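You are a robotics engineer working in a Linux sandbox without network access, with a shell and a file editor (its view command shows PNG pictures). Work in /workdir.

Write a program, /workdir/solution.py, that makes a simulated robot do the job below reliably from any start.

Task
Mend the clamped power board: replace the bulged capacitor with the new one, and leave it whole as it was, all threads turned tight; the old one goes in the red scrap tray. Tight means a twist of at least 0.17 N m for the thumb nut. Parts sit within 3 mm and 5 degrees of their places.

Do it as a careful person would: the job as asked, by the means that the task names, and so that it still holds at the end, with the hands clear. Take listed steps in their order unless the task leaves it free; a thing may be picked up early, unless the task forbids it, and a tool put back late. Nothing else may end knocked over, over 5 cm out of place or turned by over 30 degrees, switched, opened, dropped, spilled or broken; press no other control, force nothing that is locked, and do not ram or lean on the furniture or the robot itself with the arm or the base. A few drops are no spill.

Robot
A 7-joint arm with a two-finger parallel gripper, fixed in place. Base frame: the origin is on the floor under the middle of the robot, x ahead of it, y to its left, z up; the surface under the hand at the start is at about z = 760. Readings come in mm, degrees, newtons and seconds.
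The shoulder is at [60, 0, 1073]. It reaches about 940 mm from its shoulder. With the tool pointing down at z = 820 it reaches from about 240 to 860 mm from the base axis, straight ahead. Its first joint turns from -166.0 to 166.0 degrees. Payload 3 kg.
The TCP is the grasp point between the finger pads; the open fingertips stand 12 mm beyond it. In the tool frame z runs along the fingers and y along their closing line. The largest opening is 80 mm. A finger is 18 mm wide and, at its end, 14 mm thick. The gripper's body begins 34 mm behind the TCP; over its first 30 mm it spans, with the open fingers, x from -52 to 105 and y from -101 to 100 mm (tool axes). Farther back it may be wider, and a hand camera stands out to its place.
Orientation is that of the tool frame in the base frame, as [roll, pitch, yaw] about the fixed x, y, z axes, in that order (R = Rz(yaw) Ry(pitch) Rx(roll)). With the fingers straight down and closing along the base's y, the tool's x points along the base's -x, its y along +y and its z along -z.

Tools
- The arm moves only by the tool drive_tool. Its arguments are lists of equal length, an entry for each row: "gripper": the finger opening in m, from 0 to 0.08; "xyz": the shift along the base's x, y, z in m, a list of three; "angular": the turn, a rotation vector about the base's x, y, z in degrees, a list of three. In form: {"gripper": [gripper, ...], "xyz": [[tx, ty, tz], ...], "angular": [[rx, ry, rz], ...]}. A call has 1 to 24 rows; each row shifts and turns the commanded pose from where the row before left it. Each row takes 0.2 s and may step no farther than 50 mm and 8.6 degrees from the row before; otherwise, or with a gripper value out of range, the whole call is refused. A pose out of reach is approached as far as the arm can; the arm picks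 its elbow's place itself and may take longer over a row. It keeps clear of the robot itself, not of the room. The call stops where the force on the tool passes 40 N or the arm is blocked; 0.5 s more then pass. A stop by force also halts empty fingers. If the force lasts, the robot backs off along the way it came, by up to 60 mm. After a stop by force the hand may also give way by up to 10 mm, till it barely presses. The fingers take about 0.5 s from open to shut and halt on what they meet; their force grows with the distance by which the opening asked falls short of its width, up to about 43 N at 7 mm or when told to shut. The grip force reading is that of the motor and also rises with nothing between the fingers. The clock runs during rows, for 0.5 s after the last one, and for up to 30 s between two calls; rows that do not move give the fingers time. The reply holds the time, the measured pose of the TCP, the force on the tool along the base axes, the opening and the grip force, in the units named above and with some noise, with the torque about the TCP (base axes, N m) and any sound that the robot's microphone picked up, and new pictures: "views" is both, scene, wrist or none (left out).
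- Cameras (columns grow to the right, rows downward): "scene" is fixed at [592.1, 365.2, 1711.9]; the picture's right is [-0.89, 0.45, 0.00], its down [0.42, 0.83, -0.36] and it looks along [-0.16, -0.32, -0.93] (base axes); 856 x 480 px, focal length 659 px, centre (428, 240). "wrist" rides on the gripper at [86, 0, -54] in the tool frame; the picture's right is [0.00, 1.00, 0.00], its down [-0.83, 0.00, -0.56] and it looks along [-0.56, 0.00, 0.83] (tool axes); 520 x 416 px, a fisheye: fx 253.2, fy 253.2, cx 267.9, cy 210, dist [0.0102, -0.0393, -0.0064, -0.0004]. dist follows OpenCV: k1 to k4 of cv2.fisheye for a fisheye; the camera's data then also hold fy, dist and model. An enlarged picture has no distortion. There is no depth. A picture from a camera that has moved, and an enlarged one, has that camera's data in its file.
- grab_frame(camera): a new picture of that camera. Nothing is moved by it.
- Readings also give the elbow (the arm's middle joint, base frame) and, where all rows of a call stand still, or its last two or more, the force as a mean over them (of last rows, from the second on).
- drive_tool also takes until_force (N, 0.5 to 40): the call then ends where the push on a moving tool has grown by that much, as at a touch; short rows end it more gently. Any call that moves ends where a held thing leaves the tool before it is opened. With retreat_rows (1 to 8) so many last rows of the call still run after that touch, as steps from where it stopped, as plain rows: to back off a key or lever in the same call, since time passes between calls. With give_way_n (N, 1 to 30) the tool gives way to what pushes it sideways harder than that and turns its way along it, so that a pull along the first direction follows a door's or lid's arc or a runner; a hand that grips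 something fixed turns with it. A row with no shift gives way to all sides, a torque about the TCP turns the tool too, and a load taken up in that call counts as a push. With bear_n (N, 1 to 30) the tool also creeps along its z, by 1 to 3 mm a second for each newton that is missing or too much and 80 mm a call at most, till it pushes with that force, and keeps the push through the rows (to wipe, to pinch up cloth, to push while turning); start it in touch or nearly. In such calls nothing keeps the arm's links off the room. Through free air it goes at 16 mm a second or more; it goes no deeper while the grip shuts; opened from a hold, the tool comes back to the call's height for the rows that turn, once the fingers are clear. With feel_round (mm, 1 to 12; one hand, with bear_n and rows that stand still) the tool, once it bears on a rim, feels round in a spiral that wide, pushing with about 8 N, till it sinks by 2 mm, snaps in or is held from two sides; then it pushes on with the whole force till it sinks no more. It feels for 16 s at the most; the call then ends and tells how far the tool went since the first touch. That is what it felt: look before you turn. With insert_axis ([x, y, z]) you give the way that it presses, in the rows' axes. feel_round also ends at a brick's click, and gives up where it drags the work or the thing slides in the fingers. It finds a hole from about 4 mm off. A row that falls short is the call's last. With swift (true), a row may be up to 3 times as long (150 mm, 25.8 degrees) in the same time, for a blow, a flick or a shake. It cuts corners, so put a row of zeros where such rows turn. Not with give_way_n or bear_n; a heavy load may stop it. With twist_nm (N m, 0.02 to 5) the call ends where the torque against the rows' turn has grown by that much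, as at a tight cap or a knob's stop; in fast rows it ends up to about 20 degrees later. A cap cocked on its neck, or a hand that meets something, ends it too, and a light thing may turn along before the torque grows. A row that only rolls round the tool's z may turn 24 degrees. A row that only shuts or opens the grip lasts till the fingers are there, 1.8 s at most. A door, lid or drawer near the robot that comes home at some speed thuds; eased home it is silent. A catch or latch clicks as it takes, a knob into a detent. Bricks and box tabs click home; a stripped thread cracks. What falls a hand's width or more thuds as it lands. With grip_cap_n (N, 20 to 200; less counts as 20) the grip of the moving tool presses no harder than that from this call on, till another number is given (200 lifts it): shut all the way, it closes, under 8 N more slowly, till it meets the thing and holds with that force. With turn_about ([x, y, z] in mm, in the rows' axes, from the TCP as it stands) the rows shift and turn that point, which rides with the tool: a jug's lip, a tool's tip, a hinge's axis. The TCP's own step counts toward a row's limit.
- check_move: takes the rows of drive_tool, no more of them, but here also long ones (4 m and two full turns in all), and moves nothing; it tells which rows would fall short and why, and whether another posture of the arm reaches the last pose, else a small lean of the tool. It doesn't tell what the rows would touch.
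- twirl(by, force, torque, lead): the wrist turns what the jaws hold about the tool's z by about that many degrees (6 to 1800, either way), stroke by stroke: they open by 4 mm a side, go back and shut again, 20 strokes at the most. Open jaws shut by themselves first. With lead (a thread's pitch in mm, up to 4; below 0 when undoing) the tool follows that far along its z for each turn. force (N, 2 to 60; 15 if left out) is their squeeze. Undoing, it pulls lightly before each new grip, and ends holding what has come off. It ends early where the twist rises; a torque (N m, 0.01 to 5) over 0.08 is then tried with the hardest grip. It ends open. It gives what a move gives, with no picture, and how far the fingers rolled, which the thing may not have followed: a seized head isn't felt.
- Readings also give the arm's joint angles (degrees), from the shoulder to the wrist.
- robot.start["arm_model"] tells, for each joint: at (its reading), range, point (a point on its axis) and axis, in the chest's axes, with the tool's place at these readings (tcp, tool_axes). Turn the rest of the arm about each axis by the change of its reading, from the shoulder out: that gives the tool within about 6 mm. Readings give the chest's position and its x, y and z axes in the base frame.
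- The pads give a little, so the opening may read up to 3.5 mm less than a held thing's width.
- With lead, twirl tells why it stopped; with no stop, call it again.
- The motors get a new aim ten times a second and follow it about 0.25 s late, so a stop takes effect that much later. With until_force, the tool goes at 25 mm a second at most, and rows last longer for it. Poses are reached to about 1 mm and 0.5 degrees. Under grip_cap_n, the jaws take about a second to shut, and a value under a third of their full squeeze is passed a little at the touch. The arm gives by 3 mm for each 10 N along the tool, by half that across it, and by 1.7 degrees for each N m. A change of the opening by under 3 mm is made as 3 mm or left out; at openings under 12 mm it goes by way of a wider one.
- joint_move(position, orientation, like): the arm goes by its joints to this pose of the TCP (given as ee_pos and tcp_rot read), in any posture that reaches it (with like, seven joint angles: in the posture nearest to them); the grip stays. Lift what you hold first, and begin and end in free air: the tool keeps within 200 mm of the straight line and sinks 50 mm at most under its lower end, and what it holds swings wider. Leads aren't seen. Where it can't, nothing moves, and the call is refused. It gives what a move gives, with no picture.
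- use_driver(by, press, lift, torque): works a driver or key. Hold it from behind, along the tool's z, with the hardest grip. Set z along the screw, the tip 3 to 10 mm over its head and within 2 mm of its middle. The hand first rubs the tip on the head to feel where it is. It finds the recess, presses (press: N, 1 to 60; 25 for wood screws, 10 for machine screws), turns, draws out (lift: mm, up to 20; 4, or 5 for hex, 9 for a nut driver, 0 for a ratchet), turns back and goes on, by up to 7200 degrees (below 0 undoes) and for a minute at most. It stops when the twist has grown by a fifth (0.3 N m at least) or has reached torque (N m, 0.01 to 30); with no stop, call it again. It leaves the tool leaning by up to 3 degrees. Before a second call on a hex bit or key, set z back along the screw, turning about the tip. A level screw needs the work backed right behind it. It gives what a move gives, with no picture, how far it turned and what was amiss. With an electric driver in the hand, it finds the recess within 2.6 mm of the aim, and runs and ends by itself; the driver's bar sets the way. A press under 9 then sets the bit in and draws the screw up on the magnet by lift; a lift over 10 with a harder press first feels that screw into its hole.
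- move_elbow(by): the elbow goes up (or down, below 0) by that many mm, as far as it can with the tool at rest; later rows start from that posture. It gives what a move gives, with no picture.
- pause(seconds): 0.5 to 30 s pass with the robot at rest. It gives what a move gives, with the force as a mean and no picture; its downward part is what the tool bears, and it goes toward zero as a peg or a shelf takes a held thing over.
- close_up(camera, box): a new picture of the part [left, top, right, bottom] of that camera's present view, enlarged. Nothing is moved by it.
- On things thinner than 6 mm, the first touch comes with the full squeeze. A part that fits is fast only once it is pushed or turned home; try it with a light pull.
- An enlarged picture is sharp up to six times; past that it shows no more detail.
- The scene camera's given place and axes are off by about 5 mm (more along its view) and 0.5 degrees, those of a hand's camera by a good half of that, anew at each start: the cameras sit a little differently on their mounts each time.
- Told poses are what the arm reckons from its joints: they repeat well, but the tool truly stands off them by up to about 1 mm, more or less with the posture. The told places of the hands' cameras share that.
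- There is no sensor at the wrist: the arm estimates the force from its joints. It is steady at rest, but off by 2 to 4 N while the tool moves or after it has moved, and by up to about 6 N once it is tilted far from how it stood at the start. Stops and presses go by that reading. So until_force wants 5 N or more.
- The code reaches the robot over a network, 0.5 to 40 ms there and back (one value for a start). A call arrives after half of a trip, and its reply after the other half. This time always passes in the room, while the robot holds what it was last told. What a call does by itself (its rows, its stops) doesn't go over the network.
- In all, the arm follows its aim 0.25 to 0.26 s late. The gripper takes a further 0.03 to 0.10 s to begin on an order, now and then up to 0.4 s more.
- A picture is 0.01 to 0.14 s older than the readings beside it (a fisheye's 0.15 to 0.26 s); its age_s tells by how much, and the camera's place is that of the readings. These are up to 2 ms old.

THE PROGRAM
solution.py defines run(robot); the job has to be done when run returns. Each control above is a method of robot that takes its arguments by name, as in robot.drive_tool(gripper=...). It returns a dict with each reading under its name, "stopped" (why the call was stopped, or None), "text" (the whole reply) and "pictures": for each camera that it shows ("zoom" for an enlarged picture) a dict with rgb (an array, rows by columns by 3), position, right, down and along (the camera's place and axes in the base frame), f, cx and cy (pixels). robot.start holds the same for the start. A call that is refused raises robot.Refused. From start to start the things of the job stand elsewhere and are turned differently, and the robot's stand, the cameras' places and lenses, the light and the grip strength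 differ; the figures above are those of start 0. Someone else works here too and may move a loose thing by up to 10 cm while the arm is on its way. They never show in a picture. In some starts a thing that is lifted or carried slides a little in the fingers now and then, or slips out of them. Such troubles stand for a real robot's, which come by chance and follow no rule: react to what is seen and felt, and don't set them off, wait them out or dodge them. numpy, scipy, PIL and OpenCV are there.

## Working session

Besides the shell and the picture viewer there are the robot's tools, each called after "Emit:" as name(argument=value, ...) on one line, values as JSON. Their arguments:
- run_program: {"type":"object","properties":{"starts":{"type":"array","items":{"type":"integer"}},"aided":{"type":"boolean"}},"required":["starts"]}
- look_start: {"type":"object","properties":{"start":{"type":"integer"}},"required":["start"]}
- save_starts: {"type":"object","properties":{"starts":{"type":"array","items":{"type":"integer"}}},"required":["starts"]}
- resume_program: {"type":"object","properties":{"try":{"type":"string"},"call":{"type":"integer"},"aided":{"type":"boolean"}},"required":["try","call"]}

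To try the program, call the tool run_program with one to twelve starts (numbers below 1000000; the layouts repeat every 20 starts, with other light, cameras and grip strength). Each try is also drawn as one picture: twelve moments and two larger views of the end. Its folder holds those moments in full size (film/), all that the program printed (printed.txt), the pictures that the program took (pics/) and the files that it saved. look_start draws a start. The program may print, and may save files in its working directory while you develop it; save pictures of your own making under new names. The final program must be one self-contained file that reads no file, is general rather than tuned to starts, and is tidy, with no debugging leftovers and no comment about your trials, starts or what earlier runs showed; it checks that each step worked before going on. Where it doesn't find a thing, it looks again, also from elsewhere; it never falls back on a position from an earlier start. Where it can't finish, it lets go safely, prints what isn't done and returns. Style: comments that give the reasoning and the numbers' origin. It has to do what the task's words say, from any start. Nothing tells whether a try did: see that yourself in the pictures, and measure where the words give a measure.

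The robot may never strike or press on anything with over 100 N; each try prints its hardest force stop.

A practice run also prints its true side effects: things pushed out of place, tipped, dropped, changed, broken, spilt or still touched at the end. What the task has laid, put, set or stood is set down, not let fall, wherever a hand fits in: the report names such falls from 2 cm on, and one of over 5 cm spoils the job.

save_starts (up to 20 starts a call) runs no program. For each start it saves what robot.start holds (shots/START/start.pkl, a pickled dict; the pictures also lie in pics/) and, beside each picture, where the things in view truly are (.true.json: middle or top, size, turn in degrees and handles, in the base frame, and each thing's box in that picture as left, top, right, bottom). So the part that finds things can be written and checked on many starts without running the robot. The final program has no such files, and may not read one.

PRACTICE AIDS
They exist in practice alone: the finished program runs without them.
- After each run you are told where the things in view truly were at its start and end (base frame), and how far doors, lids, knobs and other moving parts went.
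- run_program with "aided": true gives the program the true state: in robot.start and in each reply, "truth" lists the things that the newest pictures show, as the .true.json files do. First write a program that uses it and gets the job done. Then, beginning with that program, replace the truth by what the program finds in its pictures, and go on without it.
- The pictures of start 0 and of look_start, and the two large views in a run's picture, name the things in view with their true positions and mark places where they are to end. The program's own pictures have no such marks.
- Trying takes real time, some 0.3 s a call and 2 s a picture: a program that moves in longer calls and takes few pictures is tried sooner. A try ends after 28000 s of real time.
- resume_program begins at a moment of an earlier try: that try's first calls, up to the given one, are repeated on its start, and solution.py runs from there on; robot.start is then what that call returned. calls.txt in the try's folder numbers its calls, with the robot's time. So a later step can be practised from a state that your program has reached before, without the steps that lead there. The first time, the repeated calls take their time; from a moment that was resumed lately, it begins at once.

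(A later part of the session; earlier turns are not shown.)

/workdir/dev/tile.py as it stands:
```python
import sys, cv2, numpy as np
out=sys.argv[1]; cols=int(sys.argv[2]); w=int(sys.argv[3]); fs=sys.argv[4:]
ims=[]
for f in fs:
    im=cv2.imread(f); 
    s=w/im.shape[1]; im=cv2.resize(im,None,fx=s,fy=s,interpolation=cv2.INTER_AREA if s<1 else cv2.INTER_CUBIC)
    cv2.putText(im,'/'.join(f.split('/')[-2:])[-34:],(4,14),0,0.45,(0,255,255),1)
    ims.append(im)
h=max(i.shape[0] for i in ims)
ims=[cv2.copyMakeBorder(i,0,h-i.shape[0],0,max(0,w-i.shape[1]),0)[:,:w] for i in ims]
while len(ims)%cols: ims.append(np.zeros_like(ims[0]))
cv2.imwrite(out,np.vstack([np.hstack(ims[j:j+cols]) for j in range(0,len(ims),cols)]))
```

View /workdir/dev/t.png

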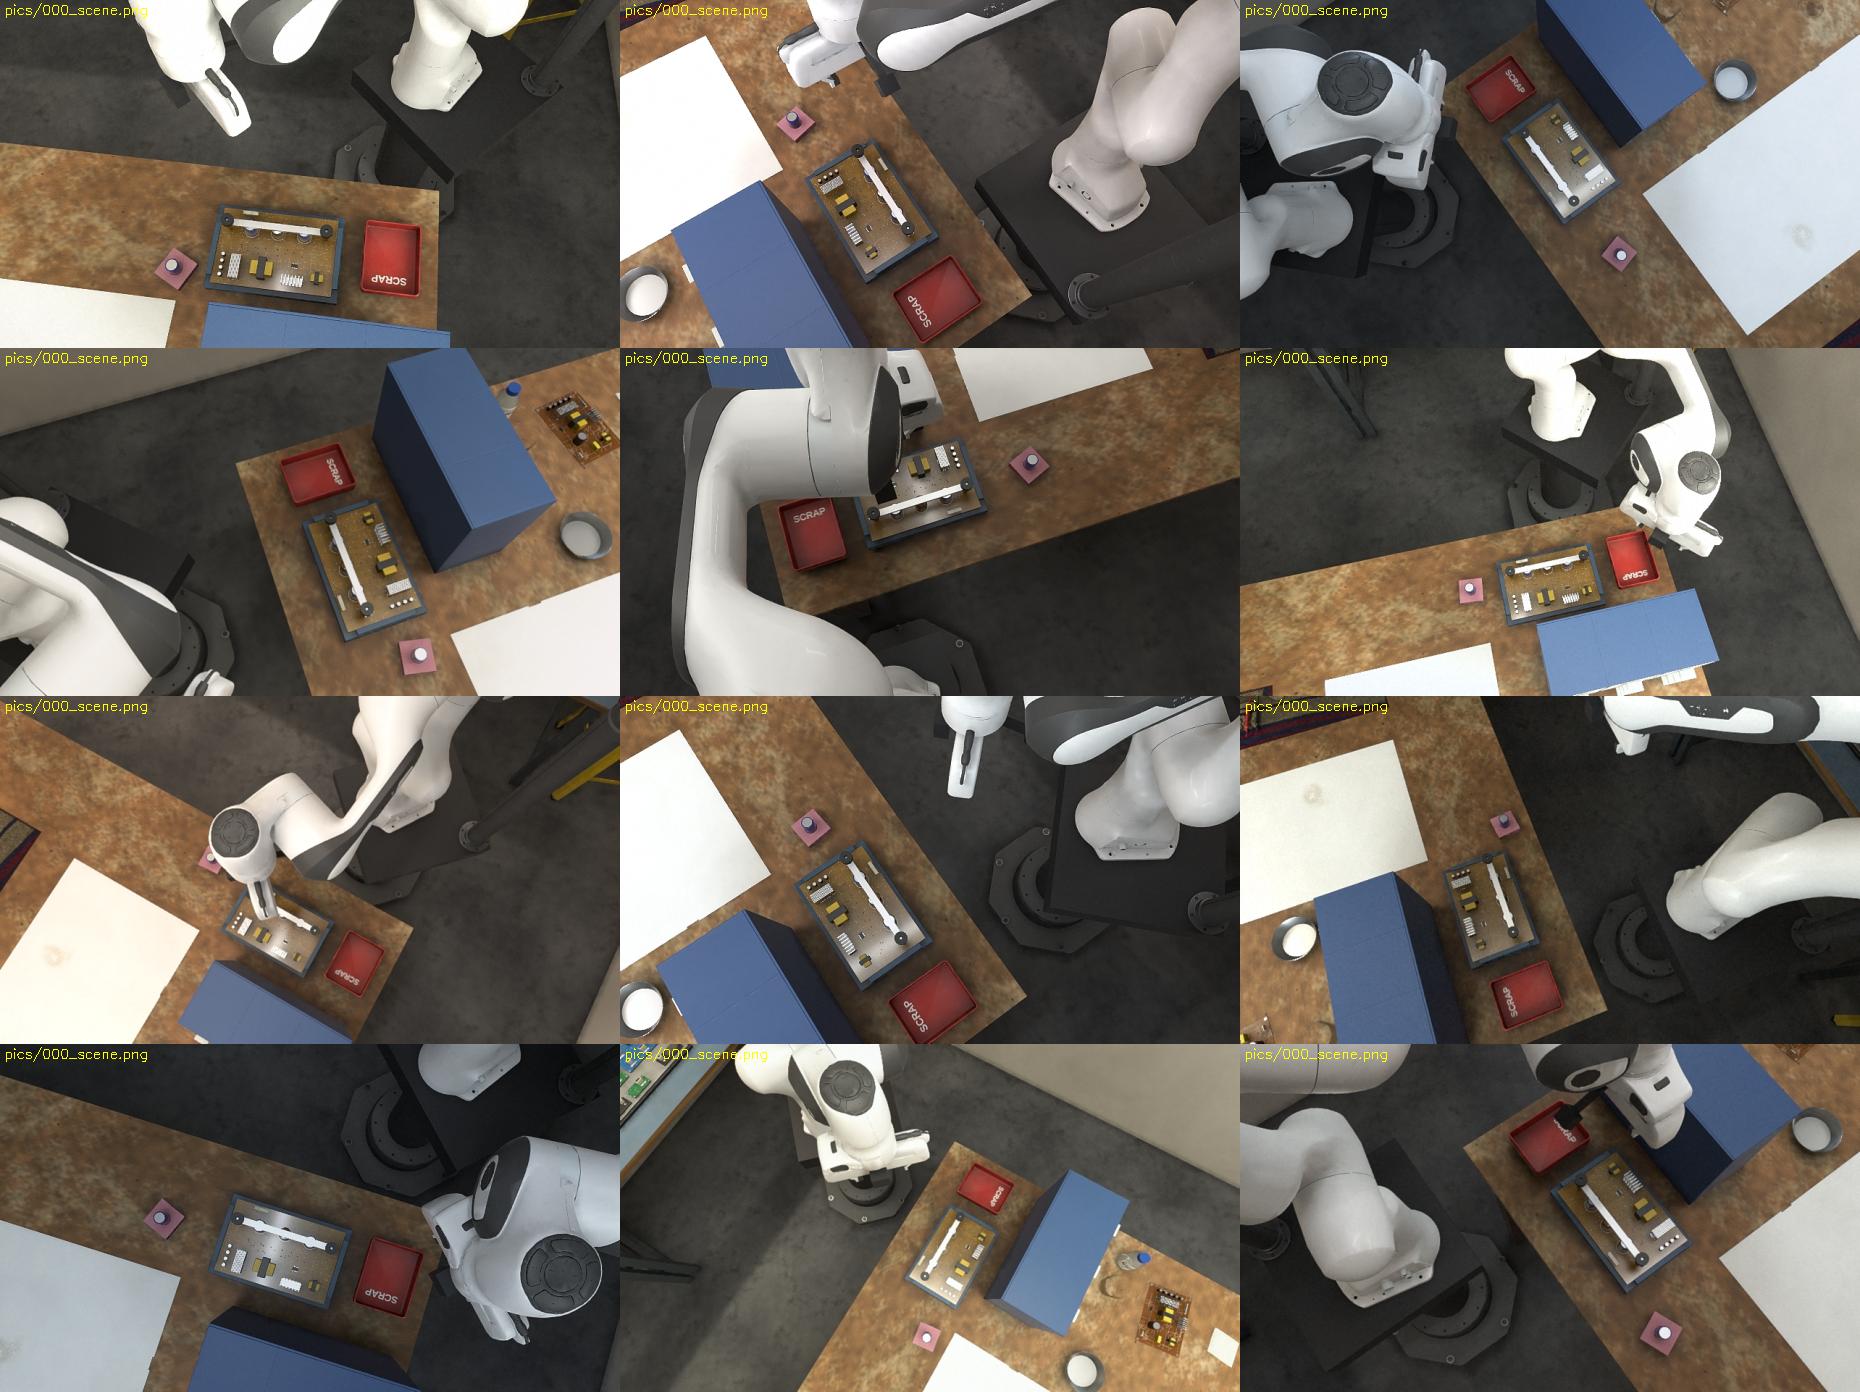

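View /workdir/dev/m0.png

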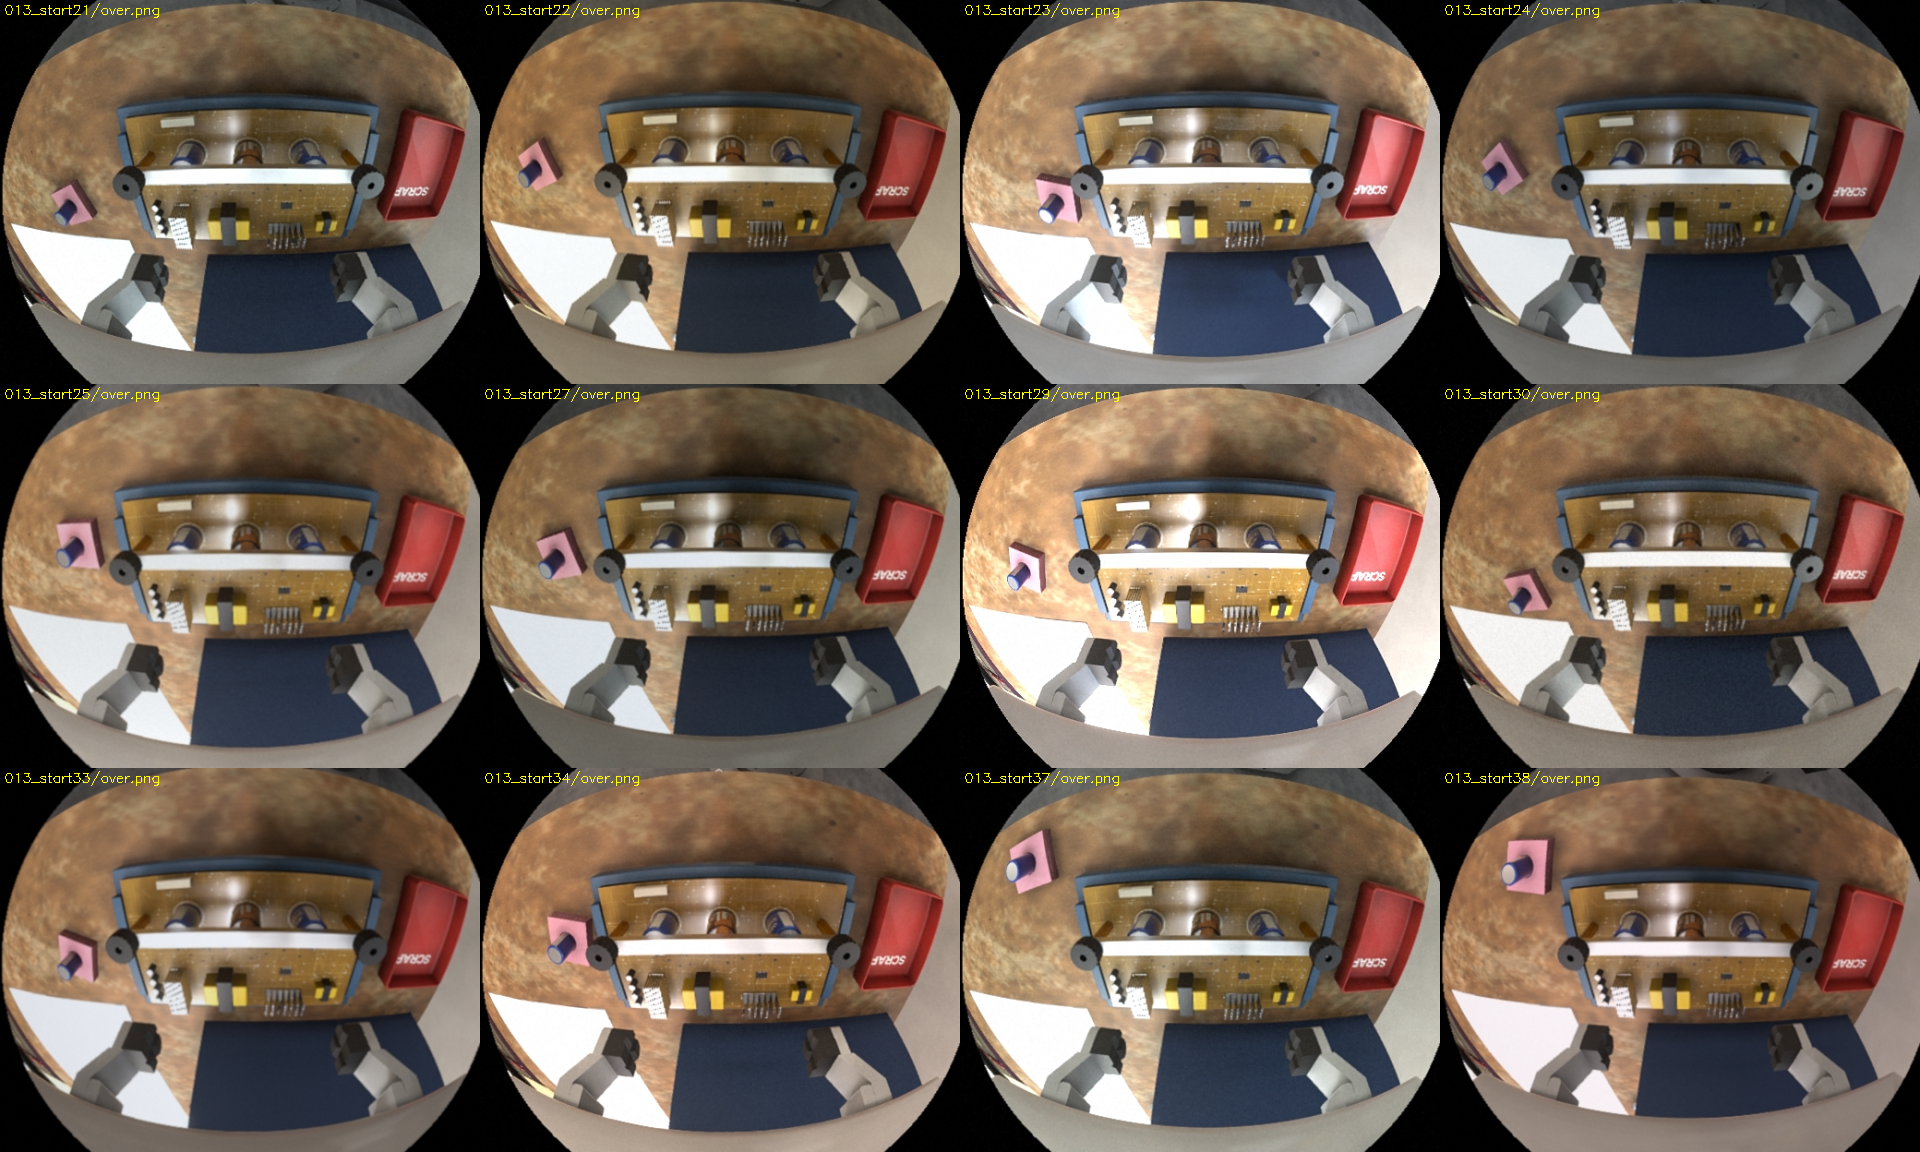

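View /workdir/dev/m1.png

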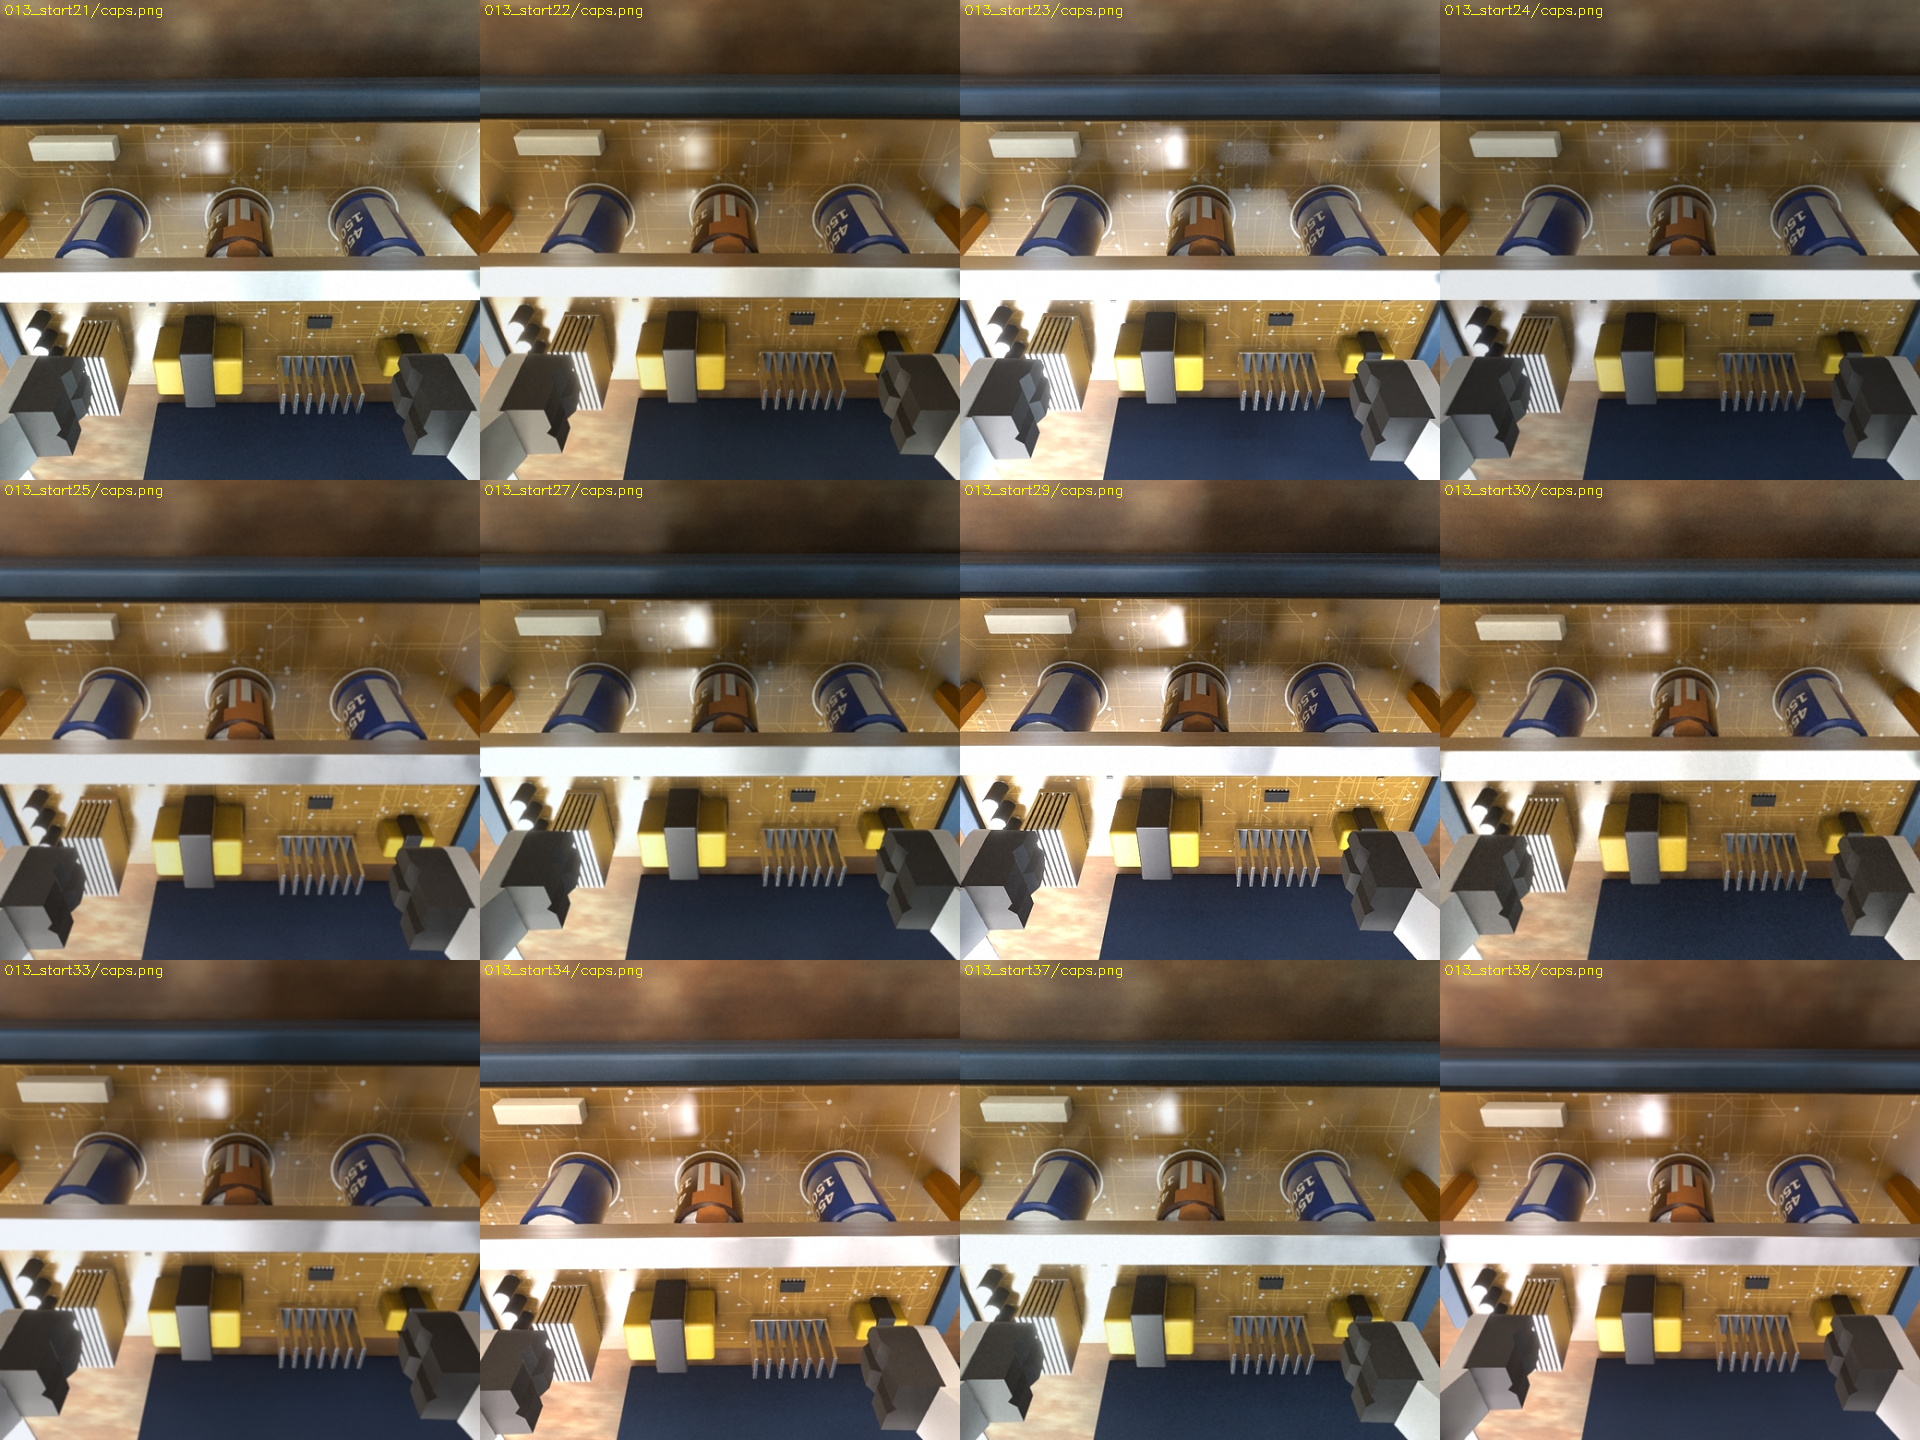

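View /workdir/dev/m2.png

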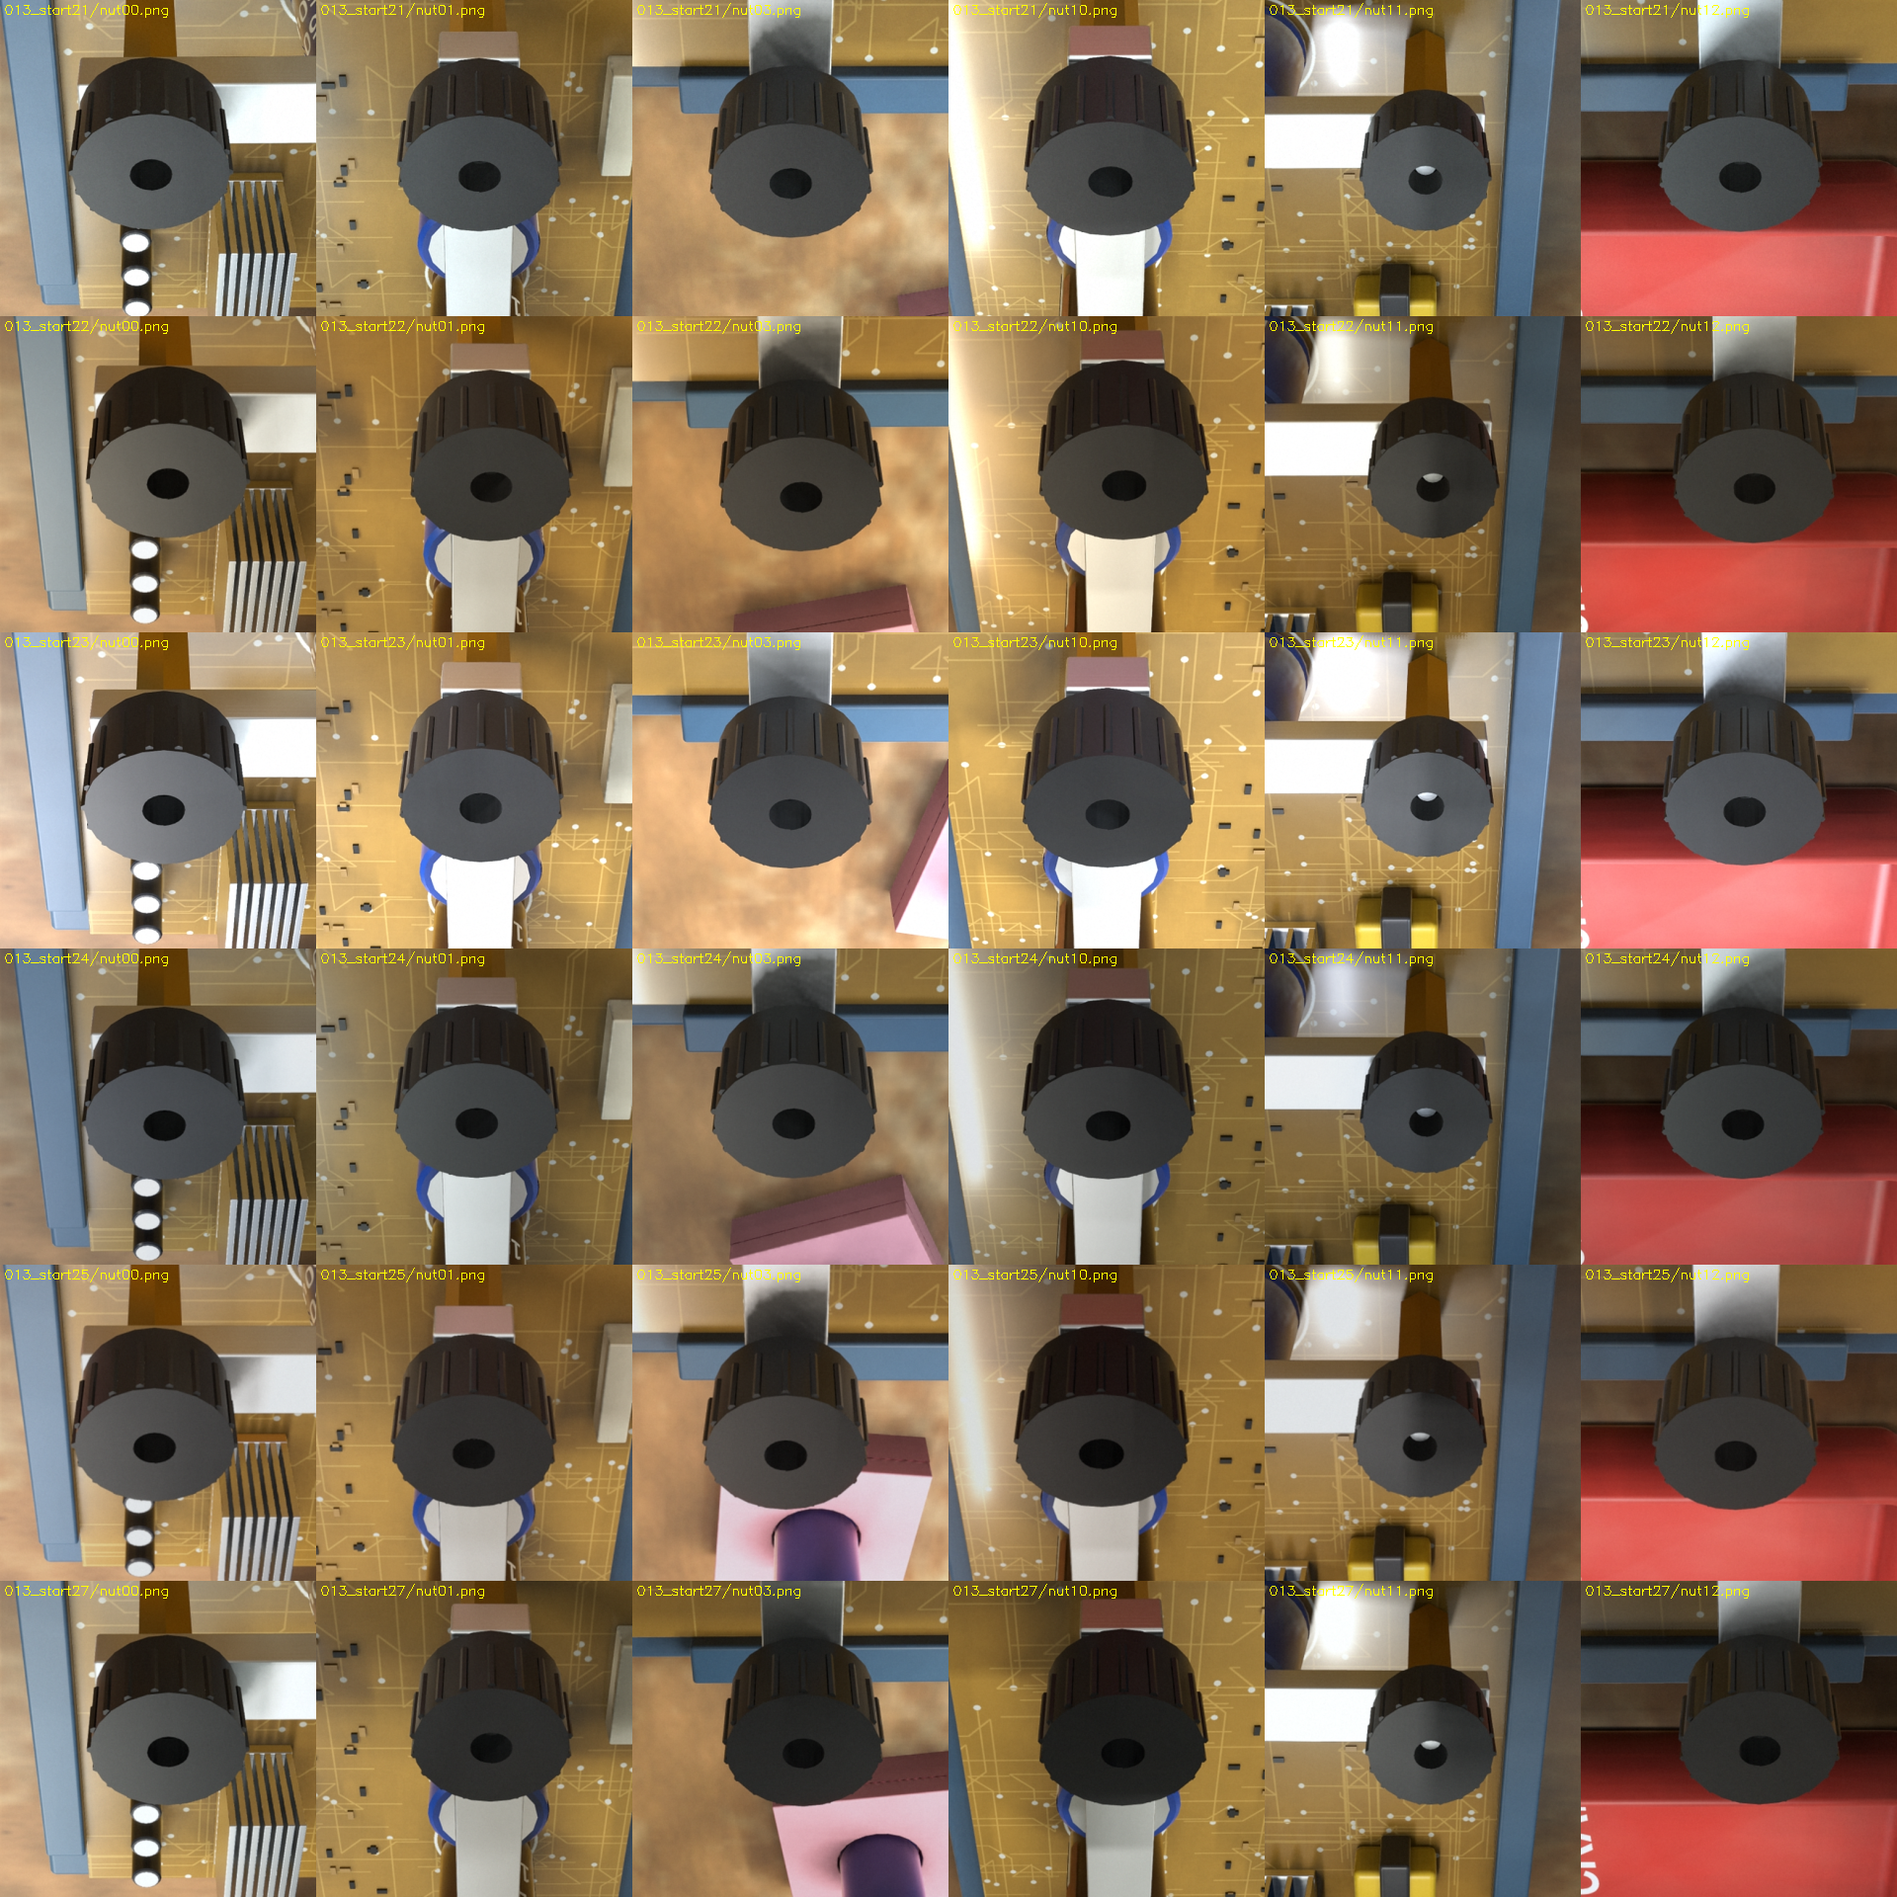

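View /workdir/dev/m3.png

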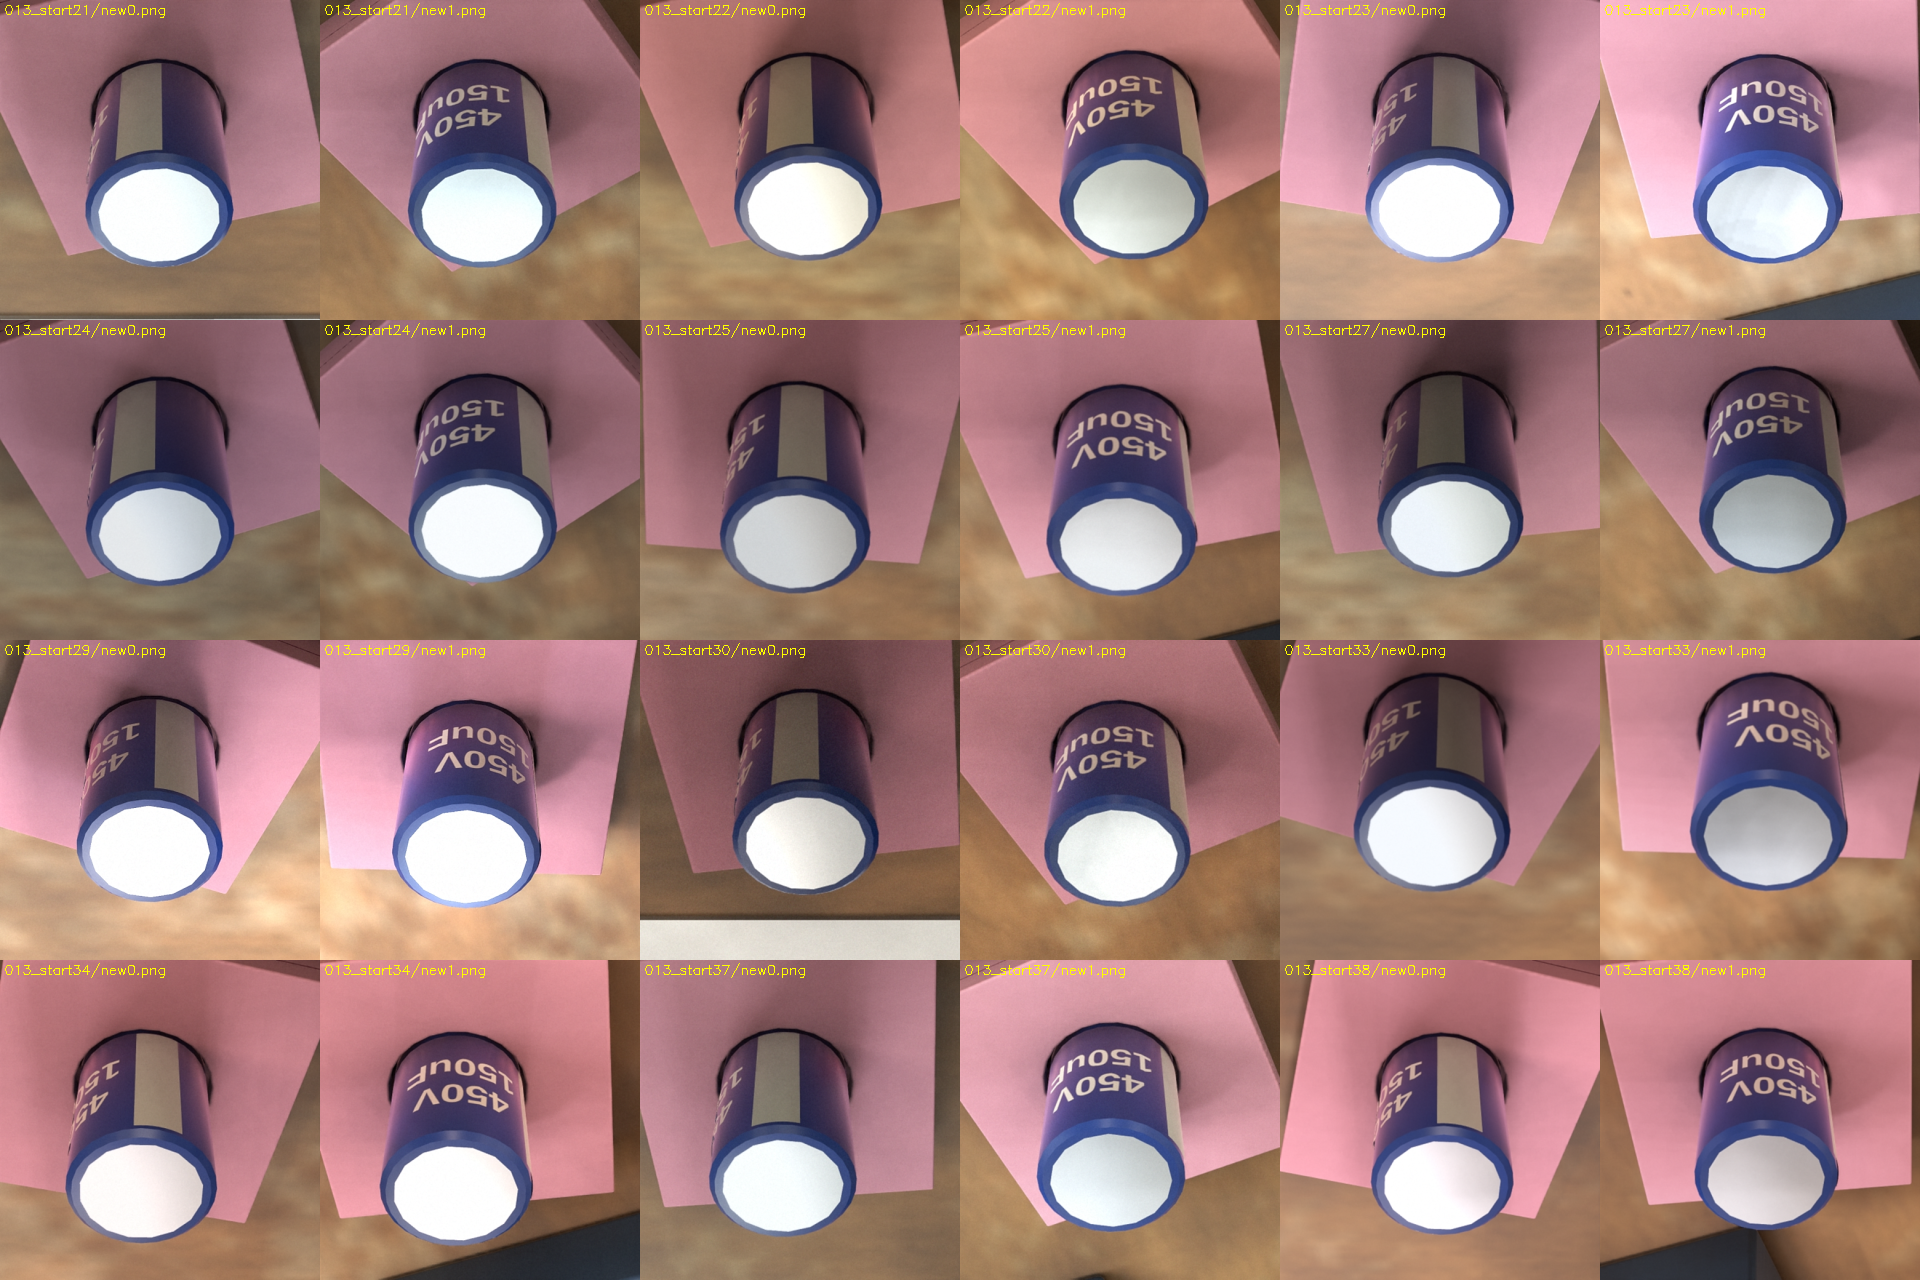

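```bash
cd /workdir; ls runs/006_start0/*.png runs/007_start0/*.png runs/010_start0/*.png runs/003_start0/*.png | tr '\n' ' '; cd runs; python ../dev/tile.py ../dev/t.png 4 480 006_start0/{held94,park94,stud,stud2,bar0,bar1,bar1f,bar2,cap,oldheld,socket}.png 007_start0/{newheld,newheld2,newheld3}.png 010_start0/{barheld,barheld_z}.png
```

```text
runs/003_start0/film.png runs/003_start0/fing.png runs/003_start0/n0.png runs/003_start0/n1.png runs/003_start0/n2.png runs/003_start0/n3.png runs/003_start0/n4.png runs/006_start0/bar0.png runs/006_start0/bar1.png runs/006_start0/bar1f.png runs/006_start0/bar2.png runs/006_start0/cap.png runs/006_start0/cap_full.png runs/006_start0/caps.png runs/006_start0/caps_full.png runs/006_start0/film.png runs/006_start0/held-94.png runs/006_start0/held94.png runs/006_start0/oldheld.png runs/006_start0/park-94.png runs/006_start0/park-94_full.png runs/006_start0/park94.png runs/006_start0/park94_full.png runs/006_start0/socket.png runs/006_start0/socket_full.png runs/006_start0/stud.png runs/006_start0/stud2.png runs/006_start0/stud2_full.png runs/006_start0/stud_full.png runs/006_start0/tray.png runs/006_start0/tray_full.png runs/007_start0/film.png runs/007_start0/new0.png runs/007_start0/new0_full.png runs/007_start0/newheld.png runs/007_start0/newheld2.png runs/007_start0/newheld3.png runs/010_start0/barheld.png runs/010_start0/barheld_z.png runs/010_start0/film.png 
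```

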